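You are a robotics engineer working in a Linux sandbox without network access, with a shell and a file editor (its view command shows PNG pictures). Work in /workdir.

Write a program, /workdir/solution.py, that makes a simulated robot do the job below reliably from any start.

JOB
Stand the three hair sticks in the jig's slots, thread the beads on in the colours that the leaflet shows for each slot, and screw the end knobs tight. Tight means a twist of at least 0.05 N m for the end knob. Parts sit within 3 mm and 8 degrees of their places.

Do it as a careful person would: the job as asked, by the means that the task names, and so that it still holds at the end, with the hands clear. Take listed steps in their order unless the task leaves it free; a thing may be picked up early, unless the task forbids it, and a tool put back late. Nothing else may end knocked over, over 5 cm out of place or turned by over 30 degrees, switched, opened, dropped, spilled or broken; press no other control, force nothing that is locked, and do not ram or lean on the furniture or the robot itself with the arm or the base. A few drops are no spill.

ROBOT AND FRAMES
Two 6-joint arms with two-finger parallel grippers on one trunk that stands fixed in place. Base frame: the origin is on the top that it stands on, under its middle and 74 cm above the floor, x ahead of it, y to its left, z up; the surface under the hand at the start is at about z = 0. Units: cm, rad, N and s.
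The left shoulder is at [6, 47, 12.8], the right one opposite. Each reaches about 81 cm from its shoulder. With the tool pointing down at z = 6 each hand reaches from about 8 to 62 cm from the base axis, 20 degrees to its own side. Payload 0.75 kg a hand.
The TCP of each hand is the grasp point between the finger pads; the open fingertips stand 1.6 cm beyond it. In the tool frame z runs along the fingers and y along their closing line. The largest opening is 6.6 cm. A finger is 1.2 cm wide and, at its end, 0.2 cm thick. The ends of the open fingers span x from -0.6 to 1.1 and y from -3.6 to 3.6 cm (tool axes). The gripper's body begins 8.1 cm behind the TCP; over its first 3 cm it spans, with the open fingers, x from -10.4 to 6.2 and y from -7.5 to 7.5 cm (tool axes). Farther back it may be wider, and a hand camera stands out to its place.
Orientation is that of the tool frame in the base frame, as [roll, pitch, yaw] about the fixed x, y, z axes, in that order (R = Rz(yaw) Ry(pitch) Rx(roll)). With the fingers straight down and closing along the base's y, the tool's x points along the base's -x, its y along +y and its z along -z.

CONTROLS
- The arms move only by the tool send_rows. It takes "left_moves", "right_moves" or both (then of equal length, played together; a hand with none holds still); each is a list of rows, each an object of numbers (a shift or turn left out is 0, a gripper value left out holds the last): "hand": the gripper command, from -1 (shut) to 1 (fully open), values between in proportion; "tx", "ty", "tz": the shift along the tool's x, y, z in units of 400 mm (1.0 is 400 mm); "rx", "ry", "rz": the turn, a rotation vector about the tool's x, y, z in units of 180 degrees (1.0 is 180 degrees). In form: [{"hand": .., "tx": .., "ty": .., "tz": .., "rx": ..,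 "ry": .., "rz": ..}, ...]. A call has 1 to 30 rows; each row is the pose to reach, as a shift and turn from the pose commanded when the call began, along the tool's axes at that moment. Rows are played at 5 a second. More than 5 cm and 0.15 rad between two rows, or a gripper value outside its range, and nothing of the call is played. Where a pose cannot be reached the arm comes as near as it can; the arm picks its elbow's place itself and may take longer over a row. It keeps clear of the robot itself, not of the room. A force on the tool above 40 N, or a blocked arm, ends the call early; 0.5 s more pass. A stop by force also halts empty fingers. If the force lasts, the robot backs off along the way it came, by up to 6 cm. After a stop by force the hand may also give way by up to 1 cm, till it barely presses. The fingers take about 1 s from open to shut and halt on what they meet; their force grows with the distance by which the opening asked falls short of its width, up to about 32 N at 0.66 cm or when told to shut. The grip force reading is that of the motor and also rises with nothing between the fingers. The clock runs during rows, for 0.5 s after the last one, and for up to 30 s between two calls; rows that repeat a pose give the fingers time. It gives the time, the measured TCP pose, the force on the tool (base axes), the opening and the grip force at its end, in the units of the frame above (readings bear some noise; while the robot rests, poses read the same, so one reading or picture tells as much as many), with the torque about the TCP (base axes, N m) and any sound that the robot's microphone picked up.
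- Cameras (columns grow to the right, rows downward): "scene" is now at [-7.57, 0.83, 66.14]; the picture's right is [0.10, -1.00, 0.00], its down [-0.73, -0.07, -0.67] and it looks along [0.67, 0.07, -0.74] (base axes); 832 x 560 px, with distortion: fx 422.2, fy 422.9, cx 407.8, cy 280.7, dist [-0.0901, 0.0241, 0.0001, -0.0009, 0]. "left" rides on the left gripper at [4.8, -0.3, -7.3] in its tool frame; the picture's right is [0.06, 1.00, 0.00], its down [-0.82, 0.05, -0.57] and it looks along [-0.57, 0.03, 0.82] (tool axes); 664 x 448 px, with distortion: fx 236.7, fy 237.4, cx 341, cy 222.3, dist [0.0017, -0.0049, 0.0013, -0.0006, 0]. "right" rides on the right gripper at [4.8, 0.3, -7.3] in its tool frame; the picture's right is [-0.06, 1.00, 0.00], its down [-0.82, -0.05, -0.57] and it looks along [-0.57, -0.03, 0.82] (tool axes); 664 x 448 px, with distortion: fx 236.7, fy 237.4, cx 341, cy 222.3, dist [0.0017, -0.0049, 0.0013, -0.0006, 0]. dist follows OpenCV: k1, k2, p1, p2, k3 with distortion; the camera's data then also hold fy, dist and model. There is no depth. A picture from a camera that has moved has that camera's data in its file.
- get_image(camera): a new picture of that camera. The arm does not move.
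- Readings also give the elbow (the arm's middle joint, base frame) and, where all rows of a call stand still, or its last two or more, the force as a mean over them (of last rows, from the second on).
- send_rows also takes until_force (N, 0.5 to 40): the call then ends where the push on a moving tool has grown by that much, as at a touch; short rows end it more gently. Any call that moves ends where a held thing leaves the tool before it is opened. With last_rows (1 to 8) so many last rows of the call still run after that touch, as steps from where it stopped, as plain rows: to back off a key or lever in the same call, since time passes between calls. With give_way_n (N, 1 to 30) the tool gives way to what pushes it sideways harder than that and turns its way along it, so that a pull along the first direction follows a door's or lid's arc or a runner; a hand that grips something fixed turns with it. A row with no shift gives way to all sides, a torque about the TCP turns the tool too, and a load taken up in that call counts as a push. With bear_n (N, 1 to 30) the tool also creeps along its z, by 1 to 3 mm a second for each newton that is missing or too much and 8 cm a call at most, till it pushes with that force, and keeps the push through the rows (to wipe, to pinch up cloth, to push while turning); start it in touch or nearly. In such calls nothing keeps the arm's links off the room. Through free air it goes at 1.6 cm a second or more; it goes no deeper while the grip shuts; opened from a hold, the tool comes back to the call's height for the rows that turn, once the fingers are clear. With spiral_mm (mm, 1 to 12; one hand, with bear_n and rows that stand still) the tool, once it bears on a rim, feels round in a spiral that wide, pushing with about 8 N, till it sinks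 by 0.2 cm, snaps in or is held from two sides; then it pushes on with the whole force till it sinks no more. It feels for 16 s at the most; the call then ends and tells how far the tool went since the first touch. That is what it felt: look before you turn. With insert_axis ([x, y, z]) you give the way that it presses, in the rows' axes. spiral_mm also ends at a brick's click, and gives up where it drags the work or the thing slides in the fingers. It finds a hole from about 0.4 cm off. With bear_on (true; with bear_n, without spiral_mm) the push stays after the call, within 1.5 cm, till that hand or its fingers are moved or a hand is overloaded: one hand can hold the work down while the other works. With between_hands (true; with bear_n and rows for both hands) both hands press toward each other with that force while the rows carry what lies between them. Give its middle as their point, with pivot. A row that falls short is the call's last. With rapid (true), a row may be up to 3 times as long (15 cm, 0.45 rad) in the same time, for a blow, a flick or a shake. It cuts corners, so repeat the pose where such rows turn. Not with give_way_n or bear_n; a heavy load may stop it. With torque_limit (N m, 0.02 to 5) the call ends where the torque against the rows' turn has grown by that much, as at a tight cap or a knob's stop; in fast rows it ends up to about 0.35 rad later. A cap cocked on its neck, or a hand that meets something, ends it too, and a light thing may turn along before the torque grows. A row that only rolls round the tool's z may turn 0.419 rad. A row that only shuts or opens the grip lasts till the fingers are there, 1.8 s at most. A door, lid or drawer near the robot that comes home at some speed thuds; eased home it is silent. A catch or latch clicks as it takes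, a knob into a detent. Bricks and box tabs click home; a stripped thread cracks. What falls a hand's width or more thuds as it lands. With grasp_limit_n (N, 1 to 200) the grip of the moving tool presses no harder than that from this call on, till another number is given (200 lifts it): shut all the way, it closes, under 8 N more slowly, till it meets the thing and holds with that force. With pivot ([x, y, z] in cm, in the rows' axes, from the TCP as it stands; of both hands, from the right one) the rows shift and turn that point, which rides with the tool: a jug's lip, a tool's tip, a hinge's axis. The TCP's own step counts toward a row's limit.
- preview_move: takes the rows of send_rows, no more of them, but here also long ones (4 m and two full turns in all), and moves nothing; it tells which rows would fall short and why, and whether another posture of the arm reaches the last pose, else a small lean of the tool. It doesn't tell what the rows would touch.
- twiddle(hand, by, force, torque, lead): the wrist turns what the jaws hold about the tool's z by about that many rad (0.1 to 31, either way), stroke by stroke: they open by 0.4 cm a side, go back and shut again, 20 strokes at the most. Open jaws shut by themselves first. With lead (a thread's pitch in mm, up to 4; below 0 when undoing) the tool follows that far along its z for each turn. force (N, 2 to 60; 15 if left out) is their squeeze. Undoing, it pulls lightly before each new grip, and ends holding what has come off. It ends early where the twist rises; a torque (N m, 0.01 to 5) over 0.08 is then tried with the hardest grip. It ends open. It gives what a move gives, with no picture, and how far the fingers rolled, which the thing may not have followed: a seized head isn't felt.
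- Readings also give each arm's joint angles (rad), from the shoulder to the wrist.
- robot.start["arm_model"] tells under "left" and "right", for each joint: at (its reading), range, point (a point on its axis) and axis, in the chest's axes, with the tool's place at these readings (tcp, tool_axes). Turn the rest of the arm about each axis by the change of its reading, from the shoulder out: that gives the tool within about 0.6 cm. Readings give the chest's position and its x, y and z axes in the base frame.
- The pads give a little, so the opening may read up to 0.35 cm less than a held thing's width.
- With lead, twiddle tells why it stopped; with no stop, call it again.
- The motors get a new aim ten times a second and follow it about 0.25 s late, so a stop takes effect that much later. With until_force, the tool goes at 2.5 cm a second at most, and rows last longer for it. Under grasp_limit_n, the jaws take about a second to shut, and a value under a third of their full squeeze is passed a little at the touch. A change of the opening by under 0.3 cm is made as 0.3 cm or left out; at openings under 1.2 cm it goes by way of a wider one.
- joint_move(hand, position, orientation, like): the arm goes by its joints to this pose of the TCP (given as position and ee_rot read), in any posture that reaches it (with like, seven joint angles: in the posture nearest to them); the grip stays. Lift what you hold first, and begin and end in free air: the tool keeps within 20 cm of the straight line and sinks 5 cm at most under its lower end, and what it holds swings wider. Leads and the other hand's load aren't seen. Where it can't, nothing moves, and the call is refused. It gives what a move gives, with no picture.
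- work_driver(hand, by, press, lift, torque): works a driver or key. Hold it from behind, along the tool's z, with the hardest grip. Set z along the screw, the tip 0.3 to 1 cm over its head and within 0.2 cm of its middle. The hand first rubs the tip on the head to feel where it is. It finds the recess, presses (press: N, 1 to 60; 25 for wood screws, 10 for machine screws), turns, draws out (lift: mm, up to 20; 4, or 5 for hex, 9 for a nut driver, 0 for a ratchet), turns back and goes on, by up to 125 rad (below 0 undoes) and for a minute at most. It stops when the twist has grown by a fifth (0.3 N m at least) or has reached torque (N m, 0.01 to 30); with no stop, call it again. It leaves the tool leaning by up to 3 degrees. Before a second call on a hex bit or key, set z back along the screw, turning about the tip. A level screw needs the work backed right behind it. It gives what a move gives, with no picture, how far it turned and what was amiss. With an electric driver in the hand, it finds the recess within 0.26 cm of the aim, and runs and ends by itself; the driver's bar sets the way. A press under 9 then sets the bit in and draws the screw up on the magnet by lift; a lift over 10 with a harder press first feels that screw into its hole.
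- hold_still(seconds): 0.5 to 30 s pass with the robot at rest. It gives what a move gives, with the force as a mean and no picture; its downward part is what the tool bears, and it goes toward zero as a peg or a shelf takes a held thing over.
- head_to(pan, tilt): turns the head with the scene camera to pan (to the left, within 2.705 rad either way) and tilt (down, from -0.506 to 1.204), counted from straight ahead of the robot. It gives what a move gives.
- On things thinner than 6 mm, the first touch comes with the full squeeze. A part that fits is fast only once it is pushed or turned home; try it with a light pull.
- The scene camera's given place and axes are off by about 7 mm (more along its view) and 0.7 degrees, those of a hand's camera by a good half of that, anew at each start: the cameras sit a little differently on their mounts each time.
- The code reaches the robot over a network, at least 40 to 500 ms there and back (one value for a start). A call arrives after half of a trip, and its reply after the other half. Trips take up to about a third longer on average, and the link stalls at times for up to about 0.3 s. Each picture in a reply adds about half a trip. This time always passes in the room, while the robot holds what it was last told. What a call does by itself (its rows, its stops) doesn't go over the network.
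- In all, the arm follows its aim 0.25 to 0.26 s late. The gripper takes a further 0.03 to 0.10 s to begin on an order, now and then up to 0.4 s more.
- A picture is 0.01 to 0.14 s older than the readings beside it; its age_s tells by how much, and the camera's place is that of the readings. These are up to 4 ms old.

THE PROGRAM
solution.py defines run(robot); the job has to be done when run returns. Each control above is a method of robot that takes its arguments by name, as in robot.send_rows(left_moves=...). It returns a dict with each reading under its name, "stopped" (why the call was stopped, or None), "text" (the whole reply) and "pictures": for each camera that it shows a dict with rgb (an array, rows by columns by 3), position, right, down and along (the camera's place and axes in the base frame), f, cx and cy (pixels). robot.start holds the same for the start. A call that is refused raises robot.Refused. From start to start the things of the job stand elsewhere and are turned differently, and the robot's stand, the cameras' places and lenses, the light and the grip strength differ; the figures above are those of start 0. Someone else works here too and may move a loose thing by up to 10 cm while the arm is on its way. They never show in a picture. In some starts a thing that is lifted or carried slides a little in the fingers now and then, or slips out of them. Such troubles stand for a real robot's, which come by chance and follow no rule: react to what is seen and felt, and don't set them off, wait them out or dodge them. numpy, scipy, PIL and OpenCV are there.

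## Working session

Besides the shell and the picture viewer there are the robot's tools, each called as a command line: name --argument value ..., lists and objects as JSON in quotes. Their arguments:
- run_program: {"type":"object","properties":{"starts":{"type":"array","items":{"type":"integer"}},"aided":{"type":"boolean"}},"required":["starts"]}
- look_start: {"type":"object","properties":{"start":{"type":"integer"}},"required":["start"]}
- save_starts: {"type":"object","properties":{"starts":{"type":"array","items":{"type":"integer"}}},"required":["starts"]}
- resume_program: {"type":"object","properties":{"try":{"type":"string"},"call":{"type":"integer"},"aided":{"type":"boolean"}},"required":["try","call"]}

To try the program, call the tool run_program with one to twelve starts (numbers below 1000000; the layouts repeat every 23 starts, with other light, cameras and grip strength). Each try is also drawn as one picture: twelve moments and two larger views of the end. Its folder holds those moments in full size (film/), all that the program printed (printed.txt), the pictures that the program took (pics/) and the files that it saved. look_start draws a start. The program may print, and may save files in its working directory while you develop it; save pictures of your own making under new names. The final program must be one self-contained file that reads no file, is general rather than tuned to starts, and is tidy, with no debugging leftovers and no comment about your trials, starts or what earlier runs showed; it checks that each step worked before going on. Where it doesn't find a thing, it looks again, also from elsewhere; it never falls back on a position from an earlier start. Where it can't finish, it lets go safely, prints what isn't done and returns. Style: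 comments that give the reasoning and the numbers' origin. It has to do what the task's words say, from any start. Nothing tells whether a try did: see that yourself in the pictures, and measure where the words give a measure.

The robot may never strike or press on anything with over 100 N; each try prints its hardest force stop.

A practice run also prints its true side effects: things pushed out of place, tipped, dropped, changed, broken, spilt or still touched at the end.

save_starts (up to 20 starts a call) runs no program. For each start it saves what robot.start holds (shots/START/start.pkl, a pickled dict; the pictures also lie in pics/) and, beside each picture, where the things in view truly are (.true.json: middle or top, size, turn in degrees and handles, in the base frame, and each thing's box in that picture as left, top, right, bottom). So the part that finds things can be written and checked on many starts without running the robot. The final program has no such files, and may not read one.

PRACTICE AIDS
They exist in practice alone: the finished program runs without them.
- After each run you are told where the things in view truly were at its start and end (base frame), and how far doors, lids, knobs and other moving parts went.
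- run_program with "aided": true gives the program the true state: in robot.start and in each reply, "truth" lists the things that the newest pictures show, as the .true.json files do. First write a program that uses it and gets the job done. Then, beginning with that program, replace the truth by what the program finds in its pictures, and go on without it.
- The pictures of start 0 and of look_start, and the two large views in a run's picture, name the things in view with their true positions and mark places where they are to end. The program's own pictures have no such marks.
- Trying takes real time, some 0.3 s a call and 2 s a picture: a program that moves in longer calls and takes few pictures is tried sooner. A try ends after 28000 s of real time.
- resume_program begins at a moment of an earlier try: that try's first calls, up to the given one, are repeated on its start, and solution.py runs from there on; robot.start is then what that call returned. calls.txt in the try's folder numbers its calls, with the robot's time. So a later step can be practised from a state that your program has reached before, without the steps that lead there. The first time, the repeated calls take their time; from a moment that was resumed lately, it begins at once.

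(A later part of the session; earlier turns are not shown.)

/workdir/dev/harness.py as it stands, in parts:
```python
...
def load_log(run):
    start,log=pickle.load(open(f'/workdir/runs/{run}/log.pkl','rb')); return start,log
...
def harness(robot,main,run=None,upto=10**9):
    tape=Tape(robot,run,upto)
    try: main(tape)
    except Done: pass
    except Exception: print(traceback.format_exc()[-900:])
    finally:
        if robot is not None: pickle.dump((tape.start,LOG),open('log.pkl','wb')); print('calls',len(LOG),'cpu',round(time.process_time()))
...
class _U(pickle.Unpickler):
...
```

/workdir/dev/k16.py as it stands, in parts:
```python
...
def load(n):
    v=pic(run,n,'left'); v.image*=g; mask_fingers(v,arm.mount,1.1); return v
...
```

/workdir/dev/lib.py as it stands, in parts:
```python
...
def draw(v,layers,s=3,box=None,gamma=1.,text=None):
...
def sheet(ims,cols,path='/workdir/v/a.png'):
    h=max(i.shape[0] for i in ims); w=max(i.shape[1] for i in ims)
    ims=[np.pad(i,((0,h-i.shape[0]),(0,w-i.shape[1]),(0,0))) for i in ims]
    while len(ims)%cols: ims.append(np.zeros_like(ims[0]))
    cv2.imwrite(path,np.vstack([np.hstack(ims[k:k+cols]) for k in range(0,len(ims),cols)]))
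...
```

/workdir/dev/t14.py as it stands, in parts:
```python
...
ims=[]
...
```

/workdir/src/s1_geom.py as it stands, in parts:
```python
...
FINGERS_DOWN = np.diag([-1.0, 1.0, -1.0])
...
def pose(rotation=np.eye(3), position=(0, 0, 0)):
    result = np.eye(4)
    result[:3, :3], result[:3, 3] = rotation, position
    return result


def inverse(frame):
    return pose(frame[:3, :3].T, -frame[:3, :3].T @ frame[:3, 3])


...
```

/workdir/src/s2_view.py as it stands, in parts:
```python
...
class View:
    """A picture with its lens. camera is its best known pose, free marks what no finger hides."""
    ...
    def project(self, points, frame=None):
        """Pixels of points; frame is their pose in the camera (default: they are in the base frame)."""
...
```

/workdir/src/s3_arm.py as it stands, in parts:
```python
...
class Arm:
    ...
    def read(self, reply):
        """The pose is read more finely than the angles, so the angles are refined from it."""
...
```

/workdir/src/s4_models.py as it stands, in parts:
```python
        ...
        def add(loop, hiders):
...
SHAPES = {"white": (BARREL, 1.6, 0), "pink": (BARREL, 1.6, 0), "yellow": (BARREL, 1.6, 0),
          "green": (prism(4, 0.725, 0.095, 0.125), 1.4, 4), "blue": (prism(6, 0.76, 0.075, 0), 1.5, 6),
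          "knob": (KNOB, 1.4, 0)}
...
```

run_program --starts '[173,174,175,176,177,178,179,180,181,182,183,185]'

```text
start 173: the program ran to its end; ended at 1611 s after 994 calls; force stops 0; side effects: none; picture: runs/066_start173/film.png
truly, at the start (base frame, cm): hair stick middle [19.1, 45.6, 8.6], turned -83.0 degrees; green bead middle [43.9, 23.2, 0.6], turned 142.0 degrees; white bead middle [21.5, 27.6, 0.6], turned 59.0 degrees; pink bead middle [39.8, 3.7, 0.6], turned 159.0 degrees; white bead middle [16.1, 26.7, 0.6], turned 32.0 degrees; hair stick middle [24.1, 44.3, 8.6], turned -98.0 degrees; blue bead middle [21.6, 18.4, 0.6], turned 178.0 degrees; yellow bead middle [34.9, -6.7, 0.6], turned -168.0 degrees; blue bead middle [23.6, 35.5, 0.6], turned -161.0 degrees; white bead middle [21.1, -3.2, 0.6], turned 78.0 degrees; hair stick middle [28.2, 43.2, 8.6], turned -38.0 degrees; pink bead middle [16.0, 13.2, 0.6], turned -36.0 degrees; green bead middle [30.1, 29.9, 0.6], turned -56.0 degrees; yellow bead middle [44.7, 16.9, 0.6], turned 78.0 degrees; pink bead middle [28.3, 33.8, 0.6], turned -117.0 degrees; end knob middle [41.6, 8.3, 0.7], turned -74.0 degrees
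truly, at the end (base frame, cm): hair stick middle [33.0, 11.1, 9.0], turned -93.0 degrees; green bead middle [33.0, 22.8, 12.0], turned -90.0 degrees; white bead middle [33.1, 22.8, 13.2], turned 101.0 degrees; pink bead middle [33.0, 11.1, 12.0], turned -154.0 degrees; white bead middle [33.2, 17.0, 15.6], turned 85.0 degrees; hair stick middle [33.1, 17.0, 9.0], turned -91.0 degrees; blue bead middle [33.1, 17.0, 14.4], turned -127.0 degrees; yellow bead middle [33.0, 11.0, 14.4], turned -18.0 degrees; blue bead middle [33.1, 17.0, 12.0], turned -124.0 degrees; white bead middle [33.1, 22.8, 15.6], turned 143.0 degrees; hair stick middle [33.0, 22.8, 9.0], turned -90.0 degrees; pink bead middle [33.0, 11.0, 15.6], turned 29.0 degrees; green bead middle [33.0, 11.0, 13.2], turned 174.0 degrees; yellow bead middle [33.2, 17.0, 13.2], turned -153.0 degrees; pink bead middle [33.1, 22.8, 14.4], turned -81.0 degrees; end knob middle [33.1, 22.8, 16.9], turned -42.0 degrees
The job is done.
calls 994 cpu 39

start 174: the program ran to its end; ended at 1745 s after 972 calls; force stops 0; side effects: none; picture: runs/066_start174/film.png
truly, at the start (base frame, cm): hair stick middle [31.4, 31.4, 8.6], turned -37.0 degrees; green bead middle [32.4, -0.3, 0.6], turned 39.0 degrees; white bead middle [31.4, 11.3, 0.6], turned 73.0 degrees; pink bead middle [46.9, -6.0, 0.6], turned -15.0 degrees; white bead middle [46.2, 27.6, 0.6], turned 127.0 degrees; hair stick middle [35.3, 33.8, 8.6], turned -102.0 degrees; blue bead middle [24.5, 37.9, 0.6], turned 63.0 degrees; yellow bead middle [34.4, -7.3, 0.6], turned 132.0 degrees; blue bead middle [26.8, 17.8, 0.6], turned 178.0 degrees; white bead middle [53.7, -10.0, 0.6], turned 91.0 degrees; hair stick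 middle [39.6, 36.2, 8.6], turned 8.0 degrees; pink bead middle [47.5, 32.9, 0.6], turned 162.0 degrees; green bead middle [17.3, 22.5, 0.6], turned -136.0 degrees; yellow bead middle [48.0, 18.0, 0.6], turned -79.0 degrees; pink bead middle [24.6, 23.4, 0.6], turned -150.0 degrees; end knob middle [40.3, 1.1, 0.7], turned -97.0 degrees
truly, at the end (base frame, cm): hair stick middle [37.9, 11.2, 9.0], turned -90.0 degrees; green bead middle [38.1, 22.7, 12.0], turned 88.0 degrees; white bead middle [38.1, 22.7, 15.6], turned -144.0 degrees; pink bead middle [38.1, 22.7, 14.4], turned 137.0 degrees; white bead middle [38.1, 22.7, 13.2], turned 122.0 degrees; hair stick middle [38.0, 17.0, 9.0], turned -91.0 degrees; blue bead middle [38.0, 17.0, 14.4], turned 38.0 degrees; yellow bead middle [38.0, 16.9, 13.2], turned 9.0 degrees; blue bead middle [38.0, 16.9, 12.0], turned -125.0 degrees; white bead middle [38.0, 17.0, 15.6], turned -178.0 degrees; hair stick middle [38.0, 22.8, 9.0], turned -92.0 degrees; pink bead middle [37.9, 11.2, 12.0], turned -155.0 degrees; green bead middle [37.9, 11.2, 13.2], turned -90.0 degrees; yellow bead middle [37.9, 11.3, 14.4], turned -9.0 degrees; pink bead middle [37.9, 11.2, 15.6], turned -105.0 degrees; end knob middle [38.0, 17.0, 16.9], turned -51.0 degrees
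The job is done.
calls 972 cpu 45

start 175: the program ran to its end; ended at 1468 s after 918 calls; force stops 0; side effects: none; picture: runs/066_start175/film.png
truly, at the start (base frame, cm): hair stick middle [29.6, 32.3, 8.6], turned -62.0 degrees; green bead middle [23.5, 27.4, 0.6], turned -21.0 degrees; white bead middle [25.2, 20.2, 0.6], turned 82.0 degrees; pink bead middle [22.5, 4.7, 0.6], turned 163.0 degrees; white bead middle [23.0, 31.2, 0.6], turned 165.0 degrees; hair stick middle [34.1, 32.9, 8.6], turned -127.0 degrees; blue bead middle [44.3, 19.7, 0.6], turned 100.0 degrees; yellow bead middle [42.5, -5.9, 0.6], turned 150.0 degrees; blue bead middle [41.3, 15.5, 0.6], turned 147.0 degrees; white bead middle [37.3, -5.7, 0.6], turned 3.0 degrees; hair stick middle [39.0, 33.2, 8.6], turned -17.0 degrees; pink bead middle [16.5, 17.5, 0.6], turned -24.0 degrees; green bead middle [36.1, 3.8, 0.6], turned -61.0 degrees; yellow bead middle [42.0, 10.9, 0.6], turned 95.0 degrees; pink bead middle [22.8, 11.2, 0.6], turned -29.0 degrees; end knob middle [40.5, 7.5, 0.7], turned -72.0 degrees
truly, at the end (base frame, cm): hair stick middle [33.0, 11.2, 9.0], turned -90.0 degrees; green bead middle [33.0, 11.1, 13.2], turned 87.0 degrees; white bead middle [33.0, 16.9, 15.6], turned -76.0 degrees; pink bead middle [33.0, 11.1, 12.0], turned -126.0 degrees; white bead middle [33.1, 22.8, 13.2], turned 162.0 degrees; hair stick middle [33.0, 17.0, 9.0], turned -91.0 degrees; blue bead middle [33.0, 17.0, 14.4], turned 178.0 degrees; yellow bead middle [33.0, 11.1, 14.4], turned -83.0 degrees; blue bead middle [33.0, 17.0, 12.0], turned 118.0 degrees; white bead middle [33.1, 22.8, 15.6], turned -95.0 degrees; hair stick middle [33.0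, 22.8, 9.0], turned -91.0 degrees; pink bead middle [33.0, 11.1, 15.6], turned 41.0 degrees; green bead middle [33.0, 22.8, 12.0], turned -1.0 degrees; yellow bead middle [33.1, 17.0, 13.2], turned 46.0 degrees; pink bead middle [33.1, 22.9, 14.4], turned 41.0 degrees; end knob middle [33.1, 22.8, 16.9], turned -97.0 degrees
The job is done.
calls 918 cpu 37

start 176: the program ran to its end; ended at 1685 s after 974 calls; force stops 0; side effects: none; picture: runs/066_start176/film.png
truly, at the start (base frame, cm): hair stick middle [26.9, 41.0, 8.6], turned -83.0 degrees; green bead middle [21.9, 1.1, 0.6], turned -32.0 degrees; white bead middle [23.1, 24.2, 0.6], turned 134.0 degrees; pink bead middle [32.9, -5.6, 0.6], turned 115.0 degrees; white bead middle [18.2, 28.4, 0.6], turned -40.0 degrees; hair stick middle [31.4, 39.9, 8.6], turned -148.0 degrees; blue bead middle [36.8, 31.7, 0.6], turned 119.0 degrees; yellow bead middle [49.3, -9.2, 0.6], turned 171.0 degrees; blue bead middle [23.1, 10.7, 0.6], turned -168.0 degrees; white bead middle [52.6, -5.0, 0.6], turned 98.0 degrees; hair stick middle [36.1, 38.5, 8.6], turned -38.0 degrees; pink bead middle [42.0, 3.7, 0.6], turned -37.0 degrees; green bead middle [17.5, 7.4, 0.6], turned 180.0 degrees; yellow bead middle [44.2, 48.4, 0.6], turned -52.0 degrees; pink bead middle [23.1, 31.6, 0.6], turned -163.0 degrees; end knob middle [38.3, 4.0, 0.7], turned -100.0 degrees
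truly, at the end (base frame, cm): hair stick middle [33.0, 11.2, 9.0], turned -90.0 degrees; green bead middle [33.0, 22.7, 12.0], turned -3.0 degrees; white bead middle [32.9, 22.7, 13.2], turned -173.0 degrees; pink bead middle [33.0, 22.7, 14.4], turned -86.0 degrees; white bead middle [33.0, 22.7, 15.6], turned 12.0 degrees; hair stick middle [33.0, 17.0, 9.0], turned -92.0 degrees; blue bead middle [33.1, 16.9, 12.0], turned -178.0 degrees; yellow bead middle [33.1, 16.9, 13.2], turned 169.0 degrees; blue bead middle [33.1, 16.9, 14.4], turned -24.0 degrees; white bead middle [33.1, 16.9, 15.6], turned -144.0 degrees; hair stick middle [33.0, 22.8, 9.0], turned -91.0 degrees; pink bead middle [33.0, 11.2, 12.0], turned 8.0 degrees; green bead middle [33.0, 11.2, 13.2], turned -90.0 degrees; yellow bead middle [33.0, 11.2, 14.4], turned -58.0 degrees; pink bead middle [33.0, 11.2, 15.6], turned -148.0 degrees; end knob middle [33.0, 22.8, 16.9], turned -54.0 degrees
The job is done.
calls 974 cpu 44

start 177: the program ran to its end; ended at 545 s after 378 calls; force stops 0; side effects: none; picture: runs/066_start177/film.png
truly, at the start (base frame, cm): hair stick middle [28.0, 44.2, 8.6], turned -61.0 degrees; green bead middle [26.1, 14.4, 0.6], turned 19.0 degrees; white bead middle [18.8, 9.2, 0.6], turned -143.0 degrees; pink bead middle [46.1, 9.7, 0.6], turned -93.0 degrees; white bead middle [24.0, 26.8, 0.6], turned -69.0 degrees; hair stick middle [32.5, 44.9, 8.6], turned -126.0 degrees; blue bead middle [41.0, 8.0, 0.6], turned 165.0 degrees; yellow bead middle [43.8, -8.8, 0.6], turned 42.0 degrees; blue bead middle [18.2, 34.8, 0.6], turned 179.0 degrees; white bead middle [23.3, 3.3, 0.6], turned 168.0 degrees; hair stick middle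 [37.4, 45.3, 8.6], turned -16.0 degrees; pink bead middle [45.3, 21.0, 0.6], turned 130.0 degrees; green bead middle [18.3, 16.3, 0.6], turned 165.0 degrees; yellow bead middle [23.0, 18.5, 0.6], turned 35.0 degrees; pink bead middle [35.4, 32.0, 0.6], turned -91.0 degrees; end knob middle [42.5, 15.7, 0.7], turned -63.0 degrees
truly, at the end (base frame, cm): hair stick middle [32.9, 11.3, 9.0], turned -90.0 degrees; green bead middle [26.1, 14.4, 0.6], turned 19.0 degrees; white bead middle [18.8, 9.2, 0.6], turned -143.0 degrees; pink bead middle [46.1, 9.7, 0.6], turned -93.0 degrees; white bead middle [24.0, 26.8, 0.6], turned -69.0 degrees; hair stick middle [33.0, 17.0, 9.0], turned -92.0 degrees; blue bead middle [41.0, 8.0, 0.6], turned 165.0 degrees; yellow bead middle [43.8, -8.8, 0.6], turned 42.0 degrees; blue bead middle [40.8, 19.2, 0.6], turned 140.0 degrees; white bead middle [23.3, 3.3, 0.6], turned 168.0 degrees; hair stick middle [32.9, 22.9, 9.0], turned -91.0 degrees; pink bead middle [45.3, 21.0, 0.6], turned 130.0 degrees; green bead middle [32.8, 23.0, 12.0], turned -88.0 degrees; yellow bead middle [23.0, 18.5, 0.6], turned 35.0 degrees; pink bead middle [35.4, 32.0, 0.6], turned -91.0 degrees; end knob middle [42.5, 15.7, 0.7], turned -63.0 degrees
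While trying to thread bead 1 in slot 2: the part was not made out in the hand.
While trying to thread bead 1 in slot 2: the part was not made out in the hand.
While trying to thread bead 1 in slot 2: the part was not made out in the hand.
While trying to thread bead 1 in slot 2: the part was not made out in the hand.
While trying to thread bead 1 in slot 2: the part was not made out in the hand.
While trying to thread bead 1 in slot 2: the part was not made out in the hand.
While trying to thread bead 1 in slot 2: the part was not made out in the hand.
While trying to thread bead 1 in slot 2: the part was not made out in the hand.
While trying to thread bead 1 in slot 2: the part was not made out in the hand.
Gave up: could not thread bead 1 in slot 2.
Not done: thread bead 1 in slot 2; thread bead 1 in slot 3; thread bead 2 in slot 1; thread bead 2 in slot 2; thread bead 2 in slot 3; thread bead 3 in slot 1; thread bead 3 in slot 2; thread bead 3 in slot 3; thread bead 4 in slot 1; thread bead 4 in slot 2; thread bead 4 in slot 3; screw the knob tight in slot 1; screw the knob tight in slot 2; screw the knob tight in slot 3; set the sticks upright in their slots; make sure that no bead has come off again
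calls 378 cpu 39

start 178: the program ran to its end; ended at 1759 s after 928 calls; force stops 0; side effects: none; picture: runs/066_start178/film.png
truly, at the start (base frame, cm): hair stick middle [35.1, 41.1, 8.6], turned -82.0 degrees; green bead middle [10.5, 14.4, 0.6], turned -159.0 degrees; white bead middle [23.4, 50.0, 0.6], turned 163.0 degrees; pink bead middle [37.8, 4.5, 0.6], turned 125.0 degrees; white bead middle [20.9, 39.7, 0.6], turned -170.0 degrees; hair stick middle [39.6, 40.2, 8.6], turned -147.0 degrees; blue bead middle [23.4, 16.9, 0.6], turned -40.0 degrees; yellow bead middle [23.7, -2.1, 0.6], turned 4.0 degrees; blue bead middle [43.2, 13.0, 0.6], turned -22.0 degrees; white bead middle [43.3, 1.4, 0.6], turned -8.0 degrees; hair stick middle [44.3, 38.8, 8.6], turned -37.0 degrees; pink bead middle [20.8, 24.7, 0.6], turned -103.0 degrees; green bead middle [22.0, 43.8, 0.6], turned -91.0 degrees; yellow bead middle [40.1, 31.3, 0.6], turned 79.0 degrees; pink bead middle [15.4, 28.0, 0.6], turned 161.0 degrees; end knob middle [34.6, 10.2, 0.7], turned -88.0 degrees
truly, at the end (base frame, cm): hair stick middle [32.9, 16.2, 9.0], turned -94.0 degrees; green bead middle [32.9, 16.1, 13.2], turned -99.0 degrees; white bead middle [32.9, 22.0, 15.6], turned 111.0 degrees; pink bead middle [33.1, 27.8, 14.4], turned 168.0 degrees; white bead middle [33.1, 27.8, 13.2], turned -103.0 degrees; hair stick middle [32.9, 22.0, 9.0], turned -91.0 degrees; blue bead middle [32.9, 22.0, 14.4], turned -7.0 degrees; yellow bead middle [32.9, 16.1, 14.4], turned 70.0 degrees; blue bead middle [32.9, 22.0, 12.0], turned -5.0 degrees; white bead middle [33.1, 27.8, 15.6], turned 53.0 degrees; hair stick middle [33.1, 27.8, 9.0],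 turned -91.0 degrees; pink bead middle [33.0, 16.1, 12.0], turned -52.0 degrees; green bead middle [33.1, 27.7, 12.0], turned -3.0 degrees; yellow bead middle [32.9, 22.1, 13.2], turned 89.0 degrees; pink bead middle [32.9, 16.1, 15.6], turned -119.0 degrees; end knob middle [33.1, 27.8, 16.9], turned -57.0 degrees
While trying to thread bead 4 in slot 3: the pink part is no longer in place.
The job is done.
calls 928 cpu 41

start 179: the program ran to its end; ended at 1790 s after 1020 calls; force stops 0; side effects: none; picture: runs/066_start179/film.png
truly, at the start (base frame, cm): hair stick middle [19.6, 37.6, 8.6], turned -91.0 degrees; green bead middle [44.1, 23.9, 0.6], turned -9.0 degrees; white bead middle [19.0, 14.7, 0.6], turned -136.0 degrees; pink bead middle [22.4, 2.1, 0.6], turned 109.0 degrees; white bead middle [35.3, 2.4, 0.6], turned 34.0 degrees; hair stick middle [23.9, 35.9, 8.6], turned -156.0 degrees; blue bead middle [17.0, 9.4, 0.6], turned 157.0 degrees; yellow bead middle [21.3, -3.5, 0.6], turned -116.0 degrees; blue bead middle [40.6, 28.9, 0.6], turned 135.0 degrees; white bead middle [43.0, -9.4, 0.6], turned 8.0 degrees; hair stick middle [28.3, 33.8, 8.6], turned -46.0 degrees; pink bead middle [35.0, 36.2, 0.6], turned -171.0 degrees; green bead middle [25.4, 24.8, 0.6], turned 156.0 degrees; yellow bead middle [25.5, 49.4, 0.6], turned -166.0 degrees; pink bead middle [26.2, 13.4, 0.6], turned -8.0 degrees; end knob middle [45.8, 13.8, 0.7], turned -95.0 degrees
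truly, at the end (base frame, cm): hair stick middle [33.0, 11.2, 9.0], turned -91.0 degrees; green bead middle [33.1, 22.9, 12.0], turned 95.0 degrees; white bead middle [33.2, 23.0, 15.6], turned -56.0 degrees; pink bead middle [33.1, 23.0, 14.4], turned -172.0 degrees; white bead middle [33.1, 23.0, 13.2], turned 100.0 degrees; hair stick middle [33.0, 17.0, 9.0], turned -90.0 degrees; blue bead middle [33.1, 17.0, 14.4], turned -123.0 degrees; yellow bead middle [33.1, 17.1, 13.2], turned -33.0 degrees; blue bead middle [33.1, 17.0, 12.0], turned 121.0 degrees; white bead middle [33.1, 17.0, 15.6], turned 13.0 degrees; hair stick middle [33.1, 22.9, 9.0], turned -88.0 degrees; pink bead middle [33.1, 11.1, 12.0], turned -167.0 degrees; green bead middle [33.0, 11.2, 13.2], turned 17.0 degrees; yellow bead middle [33.0, 11.2, 14.4], turned 165.0 degrees; pink bead middle [33.0, 11.2, 15.6], turned 135.0 degrees; end knob middle [33.1, 23.0, 16.9], turned 54.0 degrees
While trying to thread bead 4 in slot 2: the fingers missed the white part.
The job is done.
calls 1020 cpu 54

start 180: the program ran to its end; ended at 1740 s after 1149 calls; force stops 0; side effects: none; picture: runs/066_start180/film.png
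truly, at the start (base frame, cm): hair stick middle [33.4, 38.0, 8.6], turned -68.0 degrees; green bead middle [15.5, 22.4, 0.6], turned -134.0 degrees; white bead middle [17.5, 37.4, 0.6], turned 118.0 degrees; pink bead middle [36.5, -9.2, 0.6], turned -111.0 degrees; white bead middle [26.2, 0.4, 0.6], turned 99.0 degrees; hair stick middle [38.0, 38.2, 8.6], turned -133.0 degrees; blue bead middle [26.8, 36.0, 0.6], turned -91.0 degrees; yellow bead middle [27.2, -6.2, 0.6], turned 1.0 degrees; blue bead middle [45.5, 4.1, 0.6], turned 95.0 degrees; white bead middle [11.9, -3.5, 0.6], turned -29.0 degrees; hair stick middle [42.9, 38.0, 8.6], turned -23.0 degrees; pink bead middle [25.4, 24.1, 0.6], turned -151.0 degrees; green bead middle [18.2, 5.9, 0.6], turned 163.0 degrees; yellow bead middle [28.6, 31.8, 0.6], turned 13.0 degrees; pink bead middle [13.7, 16.0, 0.6], turned 93.0 degrees; end knob middle [33.0, -2.8, 0.7], turned -83.0 degrees
truly, at the end (base frame, cm): hair stick middle [33.0, 11.2, 9.0], turned -90.0 degrees; green bead middle [33.1, 11.2, 13.2], turned -80.0 degrees; white bead middle [33.0, 22.8, 15.6], turned 123.0 degrees; pink bead middle [33.0, 22.9, 14.4], turned 35.0 degrees; white bead middle [33.0, 22.8, 13.2], turned 155.0 degrees; hair stick middle [33.0, 17.0, 9.0], turned -92.0 degrees; blue bead middle [33.0, 16.9, 12.0], turned -126.0 degrees; yellow bead middle [33.1, 11.2, 14.4], turned 161.0 degrees; blue bead middle [32.9, 16.9, 14.4], turned -9.0 degrees; white bead middle [32.9, 16.9, 15.6], turned 5.0 degrees; hair stick middle [33.0, 22.8, 9.0], turned -90.0 degrees; pink bead middle [33.0, 11.2, 12.0], turned 24.0 degrees; green bead middle [33.0, 22.8, 12.0], turned -90.0 degrees; yellow bead middle [33.0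, 16.9, 13.2], turned 38.0 degrees; pink bead middle [33.1, 11.2, 15.6], turned 173.0 degrees; end knob middle [33.0, 11.1, 16.9], turned -34.0 degrees
While trying to stand a stick in slot 1: the blade did not go into the slot.
While trying to stand a stick in slot 1: the blade did not go into the slot.
While trying to thread bead 3 in slot 2: the part was not made out in the hand.
While trying to thread bead 3 in slot 2: the part was not made out in the hand.
While trying to thread bead 3 in slot 2: the part was not made out in the hand.
The job is done.
calls 1149 cpu 69

start 181: the program ran to its end; ended at 1858 s after 1105 calls; force stops 0; side effects: none; picture: runs/066_start181/film.png
truly, at the start (base frame, cm): hair stick middle [29.3, 39.4, 8.6], turned -61.0 degrees; green bead middle [14.2, 3.4, 0.6], turned 154.0 degrees; white bead middle [48.8, 46.5, 0.6], turned -150.0 degrees; pink bead middle [38.8, -2.7, 0.6], turned 149.0 degrees; white bead middle [17.7, 17.9, 0.6], turned 145.0 degrees; hair stick middle [33.8, 40.1, 8.6], turned -126.0 degrees; blue bead middle [43.5, 18.0, 0.6], turned 159.0 degrees; yellow bead middle [32.2, -3.3, 0.6], turned 53.0 degrees; blue bead middle [45.8, 25.0, 0.6], turned -75.0 degrees; white bead middle [54.2, -9.3, 0.6], turned 103.0 degrees; hair stick middle [38.7, 40.5, 8.6], turned -16.0 degrees; pink bead middle [39.6, 34.0, 0.6], turned -107.0 degrees; green bead middle [23.4, 25.0, 0.6], turned 16.0 degrees; yellow bead middle [16.8, 29.1, 0.6], turned 116.0 degrees; pink bead middle [44.7, 12.3, 0.6], turned 167.0 degrees; end knob middle [32.4, 2.4, 0.7], turned -54.0 degrees
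truly, at the end (base frame, cm): hair stick middle [33.0, 11.3, 9.0], turned -91.0 degrees; green bead middle [32.9, 11.3, 13.2], turned -93.0 degrees; white bead middle [32.7, 17.0, 15.6], turned -151.0 degrees; pink bead middle [32.9, 11.3, 15.6], turned -7.0 degrees; white bead middle [32.9, 22.9, 13.2], turned -153.0 degrees; hair stick middle [32.9, 17.0, 9.0], turned -90.0 degrees; blue bead middle [32.8, 17.0, 14.4], turned -121.0 degrees; yellow bead middle [33.0, 11.3, 14.4], turned 116.0 degrees; blue bead middle [32.9, 17.0, 12.0], turned 59.0 degrees; white bead middle [32.8, 22.8, 15.6], turned -170.0 degrees; hair stick middle [32.9, 22.8, 9.0], turned -90.0 degrees; pink bead middle [32.9, 22.8, 14.4], turned -88.0 degrees; green bead middle [32.9, 22.9, 12.0], turned -19.0 degrees; yellow bead middle [32.8, 17.0, 13.2], turned 166.0 degrees; pink bead middle [32.9, 11.2, 12.0], turned -131.0 degrees; end knob middle [32.9, 11.3, 16.9], turned -1.0 degrees
While trying to thread bead 1 in slot 2: the part was not made out in the hand.
While trying to thread bead 1 in slot 2: the part was not made out in the hand.
While trying to thread bead 1 in slot 2: the part was not made out in the hand.
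While trying to thread bead 1 in slot 2: the part was not made out in the hand.
While trying to thread bead 3 in slot 2: the part was not made out in the hand.
While trying to thread bead 3 in slot 2: the part was not made out in the hand.
While trying to thread bead 3 in slot 2: the part was not made out in the hand.
The job is done.
calls 1105 cpu 55

start 182: the program ran to its end; ended at 1708 s after 1159 calls; force stops 0; side effects: none; picture: runs/066_start182/film.png
truly, at the start (base frame, cm): hair stick middle [35.4, 42.8, 8.6], turned -49.0 degrees; green bead middle [18.8, -0.7, 0.6], turned -62.0 degrees; white bead middle [34.8, 30.6, 0.6], turned -21.0 degrees; pink bead middle [43.3, 5.5, 0.6], turned -3.0 degrees; white bead middle [24.1, 2.8, 0.6], turned -178.0 degrees; hair stick middle [39.7, 44.4, 8.6], turned -114.0 degrees; blue bead middle [24.0, 9.0, 0.6], turned -148.0 degrees; yellow bead middle [17.7, -5.7, 0.6], turned -11.0 degrees; blue bead middle [40.9, 9.1, 0.6], turned -63.0 degrees; white bead middle [43.5, 1.6, 0.6], turned -176.0 degrees; hair stick middle [44.4, 45.9, 8.6], turned -4.0 degrees; pink bead middle [28.7, 41.3, 0.6], turned 55.0 degrees; green bead middle [21.1, 19.0, 0.6], turned -78.0 degrees; yellow bead middle [20.5, 28.7, 0.6], turned 173.0 degrees; pink bead middle [13.4, 17.5, 0.6], turned -100.0 degrees; end knob middle [27.6, 1.1, 0.7], turned -76.0 degrees
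truly, at the end (base frame, cm): hair stick middle [33.0, 11.2, 9.0], turned -89.0 degrees; green bead middle [32.9, 11.3, 13.2], turned 20.0 degrees; white bead middle [33.1, 22.8, 15.6], turned -73.0 degrees; pink bead middle [32.9, 11.2, 12.0], turned 108.0 degrees; white bead middle [33.1, 17.0, 15.6], turned -130.0 degrees; hair stick middle [33.0, 17.0, 9.0], turned 90.0 degrees; blue bead middle [33.1, 17.0, 14.4], turned -148.0 degrees; yellow bead middle [33.0, 11.2, 14.4], turned 82.0 degrees; blue bead middle [33.1, 17.0, 12.0], turned -42.0 degrees; white bead middle [33.1, 22.7, 13.2], turned -135.0 degrees; hair stick middle [33.1, 22.8, 9.0], turned -92.0 degrees; pink bead middle [33.1, 22.7, 14.4], turned 71.0 degrees; green bead middle [33.1, 22.8, 12.0], turned 8.0 degrees; yellow bead middle [33.1, 17.0, 13.2], turned -159.0 degrees; pink bead middle [32.9, 11.2, 15.6], turned 33.0 degrees; end knob middle [33.1, 22.8, 16.9], turned -27.0 degrees
While trying to stand a stick in slot 3: the blade did not go into the slot.
While trying to stand a stick in slot 2: stopped in row 9 (left hand): the held thing left the tool.
The job is done.
calls 1159 cpu 54

start 183: the program ran to its end; ended at 1476 s after 936 calls; force stops 0; side effects: none; picture: runs/066_start183/film.png
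truly, at the start (base frame, cm): hair stick middle [28.8, 36.0, 8.6], turned -63.0 degrees; green bead middle [11.3, 18.3, 0.6], turned 142.0 degrees; white bead middle [21.8, 29.0, 0.6], turned -41.0 degrees; pink bead middle [28.2, 3.1, 0.6], turned 138.0 degrees; white bead middle [6.4, 34.2, 0.6], turned 37.0 degrees; hair stick middle [33.3, 36.5, 8.6], turned -128.0 degrees; blue bead middle [45.6, 11.9, 0.6], turned -137.0 degrees; yellow bead middle [20.4, -2.5, 0.6], turned -113.0 degrees; blue bead middle [44.2, 33.0, 0.6], turned -160.0 degrees; white bead middle [41.7, -5.3, 0.6], turned -70.0 degrees; hair stick middle [38.2, 36.9, 8.6], turned -18.0 degrees; pink bead middle [7.1, 19.2, 0.6], turned -35.0 degrees; green bead middle [25.5, 25.1, 0.6], turned -11.0 degrees; yellow bead middle [10.8, 26.1, 0.6], turned 44.0 degrees; pink bead middle [16.5, 8.3, 0.6], turned 24.0 degrees; end knob middle [43.2, 22.3, 0.7], turned -178.0 degrees
truly, at the end (base frame, cm): hair stick middle [33.1, 11.3, 9.0], turned -89.0 degrees; green bead middle [33.1, 11.3, 13.2], turned 145.0 degrees; white bead middle [33.1, 22.8, 13.2], turned 15.0 degrees; pink bead middle [33.0, 11.3, 12.0], turned -152.0 degrees; white bead middle [33.0, 17.0, 15.6], turned 119.0 degrees; hair stick middle [33.0, 17.0, 9.0], turned -91.0 degrees; blue bead middle [33.0, 17.0, 12.0], turned -61.0 degrees; yellow bead middle [33.0, 11.3, 14.4], turned -34.0 degrees; blue bead middle [33.0, 16.9, 14.4], turned -125.0 degrees; white bead middle [33.1, 22.8, 15.6], turned 77.0 degrees; hair stick middle [33.1, 22.8, 9.0], turned -90.0 degrees; pink bead middle [33.1, 22.7, 14.4], turned 52.0 degrees; green bead middle [33.1, 22.8, 12.0], turned 178.0 degrees; yellow bead middle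 [33.0, 17.0, 13.2], turned 119.0 degrees; pink bead middle [33.0, 11.3, 15.6], turned 17.0 degrees; end knob middle [33.0, 17.0, 16.9], turned -156.0 degrees
The job is done.
calls 936 cpu 38

start 185: the program ran to its end; ended at 1624 s after 1030 calls; force stops 0; side effects: none; picture: runs/066_start185/film.png
truly, at the start (base frame, cm): hair stick middle [28.7, 40.4, 8.6], turned -67.0 degrees; green bead middle [29.7, -8.6, 0.6], turned 159.0 degrees; white bead middle [34.3, 33.4, 0.6], turned 71.0 degrees; pink bead middle [26.9, -4.0, 0.6], turned 169.0 degrees; white bead middle [45.5, 40.6, 0.6], turned -120.0 degrees; hair stick middle [33.3, 40.6, 8.6], turned -132.0 degrees; blue bead middle [24.1, 16.4, 0.6], turned -117.0 degrees; yellow bead middle [38.5, -1.7, 0.6], turned 146.0 degrees; blue bead middle [24.1, 27.7, 0.6], turned 27.0 degrees; white bead middle [33.8, -7.1, 0.6], turned -178.0 degrees; hair stick middle [38.2, 40.5, 8.6], turned -22.0 degrees; pink bead middle [34.3, 47.1, 0.6], turned -3.0 degrees; green bead middle [43.4, 13.1, 0.6], turned -30.0 degrees; yellow bead middle [13.8, 35.1, 0.6], turned 158.0 degrees; pink bead middle [18.9, 29.5, 0.6], turned 41.0 degrees; end knob middle [46.6, 8.8, 0.7], turned -61.0 degrees
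truly, at the end (base frame, cm): hair stick middle [33.0, 11.2, 9.0], turned -91.0 degrees; green bead middle [32.9, 11.1, 13.2], turned 174.0 degrees; white bead middle [33.1, 22.9, 13.2], turned 101.0 degrees; pink bead middle [33.1, 22.9, 14.4], turned -137.0 degrees; white bead middle [33.1, 22.9, 15.6], turned -109.0 degrees; hair stick middle [33.0, 17.0, 9.0], turned 88.0 degrees; blue bead middle [33.1, 17.1, 14.4], turned 55.0 degrees; yellow bead middle [33.0, 17.1, 13.2], turned -62.0 degrees; blue bead middle [33.0, 17.1, 12.0], turned 0.0 degrees; white bead middle [33.1, 17.1, 15.6], turned -33.0 degrees; hair stick middle [33.0, 22.8, 9.0], turned -91.0 degrees; pink bead middle [32.9, 11.1, 15.6], turned -11.0 degrees; green bead middle [33.1, 22.9, 12.0], turned 1.0 degrees; yellow bead middle [32.9, 11.1, 14.4], turned 169.0 degrees; pink bead middle [32.9, 11.1, 12.0], turned 97.0 degrees; end knob middle [33.0, 17.1, 16.9], turned 74.0 degrees
While trying to stand a stick in slot 2: stopped in row 12 (left hand): the held thing left the tool.
While trying to thread bead 3 in slot 2: the blue part is no longer in place.
The job is done.
calls 1030 cpu 49
```

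```bash
cd /workdir; cp hist/built_e.py solution.py; for r in 177 180 181; do echo $r; grep -B4 "not made out in the hand" runs/066_start$r/notes.txt | grep held | cut -c1-100 | head -12; done; sed -n '/^class Fit/,$p' src/s2_view.py; sed -n '/^def solid_edges/,/^def [a-z_]*(/p' src/s2_view.py src/s4_models.py | head -50; sed -n '/^SHAPES/,/^class Part/p;/^class Part/,/^def /p' src/s4_models.py | head -80
```

```text
177
269| held 0.39 92 [ 0.2  -0.01  1.31] [-0.06 -0.01  0.11]
269| held 0.33 39 [0.28 0.01 1.21] [ 0.03  0.01 -0.  ]
269| held 0.35 41 [ 0.17 -0.    1.36] [-0.08 -0.    0.16]
274| held 0.40 94 [ 0.2  -0.01  1.3 ] [-0.05 -0.01  0.1 ]
274| held 0.38 45 [0.27 0.   1.22] [0.02 0.   0.01]
274| held 0.41 47 [0.16 0.   1.39] [-0.1   0.    0.19]
294| held 0.39 91 [0.15 0.01 1.33] [-0.16  0.01  0.05]
294| held 0.38 45 [0.22 0.   1.24] [-0.08  0.   -0.04]
294| held 0.40 46 [0.15 0.01 1.33] [-0.15  0.01  0.05]
299| held 0.36 85 [0.14 0.01 1.34] [-0.17  0.01  0.06]
299| held 0.37 44 [0.22 0.01 1.24] [-0.08  0.01 -0.04]
299| held 0.36 41 [0.08 0.01 1.45] [-0.22  0.01  0.17]
180
647| held 0.49 115 [0.12 0.01 1.34] [-0.13  0.01  0.08]
647| held 0.38 46 [0.19 0.   1.25] [-0.05  0.   -0.01]
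647| held 0.43 52 [-0.24  0.    0.98] [-0.49  0.   -0.27]
652| held 0.44 103 [0.11 0.01 1.34] [-0.13  0.01  0.08]
652| held 0.35 42 [0.19 0.   1.25] [-0.05  0.   -0.01]
652| held 0.46 53 [0.03 0.   1.49] [-0.21  0.    0.24]
672| held 0.41 98 [ 0.26 -0.02  1.29] [-0.04 -0.02  0.12]
672| held 0.43 53 [ 0.36 -0.    1.17] [ 0.06 -0.   -0.  ]
672| held 0.46 54 [ 0.15 -0.01  1.51] [-0.15 -0.01  0.34]
181
268| held 0.42 107 [0.24 0.02 1.37] [-0.08  0.02  0.15]
268| held 0.41 53 [0.36 0.02 1.22] [ 0.03  0.02 -0.  ]
268| held 0.46 59 [-0.04  0.02  0.9 ] [-0.37  0.02 -0.32]
273| held 0.45 114 [0.26 0.01 1.35] [-0.07  0.01  0.13]
273| held 0.45 58 [0.36 0.02 1.22] [ 0.03  0.02 -0.  ]
273| held 0.47 60 [-0.07  0.02  0.95] [-0.39  0.02 -0.27]
293| held 0.38 96 [0.21 0.01 1.3 ] [-0.05  0.01  0.15]
293| held 0.47 60 [0.32 0.02 1.15] [ 0.07  0.02 -0.  ]
293| held 0.44 56 [-0.24  0.03  0.95] [-0.5   0.03 -0.2 ]
298| held 0.44 111 [ 0.22 -0.    1.27] [-0.03 -0.    0.12]
298| held 0.40 51 [0.31 0.01 1.16] [0.06 0.01 0.01]
298| held 0.47 60 [-0.21  0.02  0.9 ] [-0.47  0.02 -0.25]
class Fit:
    """Moves a frame, along its own axes and within spread, till a model's edges lie on the pictures'.

    sights pairs each view with its camera's pose in the frame's parent. edges(view, frame in
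    the camera) gives points, pixels and outward normals. Wide reaches are searched, narrow
    ones refined. With pivot, spread is about that pose instead of the frame. support is the
    share of the points that end on an edge."""

    def __init__(self, edges, sights, frame, spread, reaches=(8, 3, 1.5, 1.5), cue=None, pivot=None):
        self.frame, self.support, self.count = frame, 0.0, 0
        lever = np.eye(4) if pivot is None else inverse(frame) @ pivot
        spread = np.asarray(spread, float) + 1e-6
        for reach in reaches:
            parts = []
            for view, camera in sights:
                local = inverse(camera) @ self.frame
                points, pixels, normals = edges(view, local)
                if len(points):
                    offsets, colours, strength = view.profiles(pixels, normals, reach)
                    parts.append((strength * (cue(colours) if cue else 1),
                                  pixel_motion(view, local @ lever, apply(inverse(lever), points), normals)))
            if sum(len(part[0]) for part in parts) < 12:
                self.support, self.count = 0.0, 0
                return
            strength, motion = (np.concatenate(x) for x in zip(*parts))
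            back = six_of(inverse(self.frame @ lever) @ frame @ lever)
            if reach > 3:
                step = search_motion(offsets, strength / (strength + 30), motion, back, spread)
                self.frame = self.frame @ lever @ nudge(step) @ inverse(lever)
                continue
            found, strength = nearest_edges(offsets, strength, reach)
            step = np.zeros(6)
            for scale in (reach, reach / 2, reach / 3, reach / 3):
                # Neighbouring points err together, so one counts as good to 1 px only.
                weights = strength ** 2 / (strength ** 2 + 12 ** 2) / (1 + ((found - motion @ step) / scale) ** 2) ** 2
                self.information = motion.T * weights @ motion + np.diag(spread ** -2)
                step = np.linalg.solve(self.information, motion.T * weights @ found + back / spread ** 2)
            self.frame = self.frame @ lever @ nudge(step) @ inverse(lever)
            good = (np.abs(found - motion @ step) < 0.7) & (strength > 8)
            self.support, self.count = good.mean(), good.sum()
def solid_edges(pieces, rims=(), spacing=2.0, held=False):
    """Edges of a thing made of convex pieces (point clouds, nearest first) and of rims on it.

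    A rim is (loop, how many of the pieces can hide it). Fingers lie behind what they hold."""
    def edges(view, frame):
        parts, hulls = [], []

        def add(loop, hiders):
            points, pixels, normals = along_lines(view, frame, loop, np.roll(loop, -1, 0), spacing)
            keep = np.all((pixels > 3) & (pixels < np.subtract(view.image.shape[1::-1], 4)), 1)
            if not held and len(points):
                keep &= view.shows(pixels)
            for hull in hiders:
                outward = unit((np.roll(hull, -1, 0) - hull)[:, ::-1] * [1, -1])
                keep &= (pixels @ outward.T - (hull * outward).sum(1)).max(1) > 1
            parts.append(select(keep, points, pixels, normals))

        for cloud in pieces:
            pixels = view.project(cloud, frame)
            order = cv2.convexHull(np.float32(pixels), returnPoints=False).ravel()
            add(cloud[order], hulls)
            hulls.append(pixels[order])
        for loop, hiders in rims:
            add(loop, hulls[:hiders])
        return tuple(np.concatenate(x) for x in zip(*parts))
    return edges


def lathe(*profile):
SHAPES = {"white": (BARREL, 1.6, 0), "pink": (BARREL, 1.6, 0), "yellow": (BARREL, 1.6, 0),
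          "green": (prism(4, 0.725, 0.095, 0.125), 1.4, 4), "blue": (prism(6, 0.76, 0.075, 0), 1.5, 6),
          "knob": (KNOB, 1.4, 0)}


class Part:
class Part:
    """A bead or a knob. frame is in the base frame, or in the tool's while the part is held."""

    def __init__(self, kind, frame, score=1.0, ground=0.0, top_only=False):
        self.kind, self.frame, self.score, self.ground, self.top_only = kind, frame, score, ground, top_only
        self.sure, self.failures, self.tried = False, 0, []         # tried: the grasps that did not get it

    outline = property(lambda self: SHAPES[self.kind][0])
    sides = property(lambda self: SHAPES[self.kind][2])
    place = property(lambda self: self.frame[:3, 3])
    stance = property(lambda self: round(self.frame[2, 2]))         # 1 on its foot, 0 on its side, -1 on its head

    @property
    def width(self):
        """Between the fingers; a six-sided bead that lies on its side is taken by its corners."""
        return SHAPES[self.kind][1] / (np.cos(np.pi / 6) if self.sides == 6 and self.stance == 0 else 1)

    def looks(self):
        """A copy for each way the part may show: flat sides and bevels can mirror the table and vanish."""
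        return [Part(self.kind, self.frame, ground=self.ground, top_only=only) for only in {False, self.sides > 0}]

    def edges(self, held=False):
        outline, heights = self.outline, self.outline @ self.frame[2, :3]
        if self.top_only:                   # the top face and a third of the bevel round it
            face = outline[heights > heights.max() - 0.03]
            outline = 0.94 * face.mean(0) + 1.055 * (face - face.mean(0))

        def visible(view, frame):
            eye = unit(inverse(frame)[:3, 3])
            end = np.sign(eye[2])
            holed = abs(eye[2]) > 0.55 and (self.kind != "knob" or end < 0)
            return solid_edges([outline], [(ring(0.258, 0.46 * end), 0)] * int(holed), 1.5, held)(view, frame)
        return visible
```

```bash
cd /workdir; cat > dev/h1.py <<'E'
# collect all held sightings from runs with notes: (run,n,kind,views,prior,mount,fits) -> /tmp/held.pkl
exec(open('/workdir/dev/harness.py').read())
import re
out=[]
for d in sorted(glob.glob('/workdir/runs/0[3-6]*')):
    run=os.path.basename(d)
    if not os.path.exists(d+'/notes.txt') or not os.path.exists(d+'/log.pkl') or int(run[:3])<41: continue
    cps=sorted(glob.glob(d+'/cp*.pkl'),key=lambda f:int(re.findall(r'cp(\d+)',f)[0]))
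    if len(cps)<6 or int(re.findall(r'cp(\d+)',cps[0])[0])>0: continue
    u=_U(open(cps[-1],'rb')); u.tape=None
    try: job=u.load()
    except Exception as e: print(run,e); continue
    s,log=load_log(run); L=open(d+'/notes.txt').read().split('\n'); kind=None; last=-1
    for i,l in enumerate(L):
        if '| fetch' in l: kind=l.split()[2]
        m=re.match(r'(\d+)\| held ([\d.]+) (\d+) \[(.*?)\] \[(.*?)\]',l)
        if m and kind and int(m[1])!=last:
            n=last=int(m[1]); pos=np.array(m[4].split(),float); prior=pos-np.array(m[5].split(),float)
            rest=[x for x in L[i:i+6] if x.startswith(m[1]+'|')]
            if not any('pin' in x or 'topmost' in x or 'TROUBLE' in x for x in rest): continue
            idx=[k for k in range(n-1,n-9,-1) if log[k][0]=='get_image'][:2][::-1]
            pics=[dict(log[k][2]['pictures']['left'],rgb=cv2.imdecode(log[k][3]['left'],1)) for k in idx]
            out.append(dict(run=run,n=n,kind=kind,prior=prior,pos=pos,support=float(m[2]),pics=pics,mount=job.bench.left.mount,gain=job.bench.gains['left'],width=log[idx[-1]-1][2]['left_gripper_width']))
pickle.dump(out,open('/tmp/held.pkl','wb'))
print(len(out))
for k in SHAPES:
    o=[x for x in out if x['kind']==k]; print(k,len(o),np.percentile([x['support'] for x in o],[0,5,25,50]),np.mean([x['pos']-x['prior'] for x in o],0),np.std([x['pos']-x['prior'] for x in o],0))
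E
python dev/h1.py; cat > dev/h2.py <<'E'
exec(open('/workdir/dev/harness.py').read())
H=pickle.load(open('/tmp/held.pkl','rb')); ims=[]; seen=set()
for x in sorted((x for x in H if x['kind']=='blue'),key=lambda x:x['support']):
    if x['run'] in seen: continue
    seen.add(x['run'])
    if len(seen)>6: break
    for p in x['pics']:
        v=View(p); v.image*=x['gain']; F=inverse(x['mount'])@pose(FINGERS_DOWN,x['prior']); c=v.project(np.zeros(3),F)
        ims.append(draw(v,[c],s=4,box=(c[0]-35,c[1]-35,c[0]+35,c[1]+35),gamma=.6,text=f"{x['run']} {x['n']} {x['support']}"))
sheet(ims,4)
E
python dev/h2.py
```

```text
491
white 93 [0.54 0.59 0.69 0.73] [-0.06  0.01  0.05] [0.06 0.01 0.06]
pink 97 [0.46 0.58 0.7  0.76] [-0.07  0.01  0.07] [0.06 0.01 0.05]
yellow 62 [0.55 0.65 0.74 0.79] [-0.05  0.01  0.05] [0.06 0.01 0.07]
green 65 [0.5  0.64 0.74 0.78] [-0.03  0.01  0.02] [0.09 0.01 0.05]
blue 84 [0.31 0.36 0.48 0.62] [-0.07  0.01  0.11] [0.05 0.01 0.06]
knob 90 [0.53 0.7  0.79 0.85] [-0.05  0.01 -0.07] [0.08 0.01 0.08]
```

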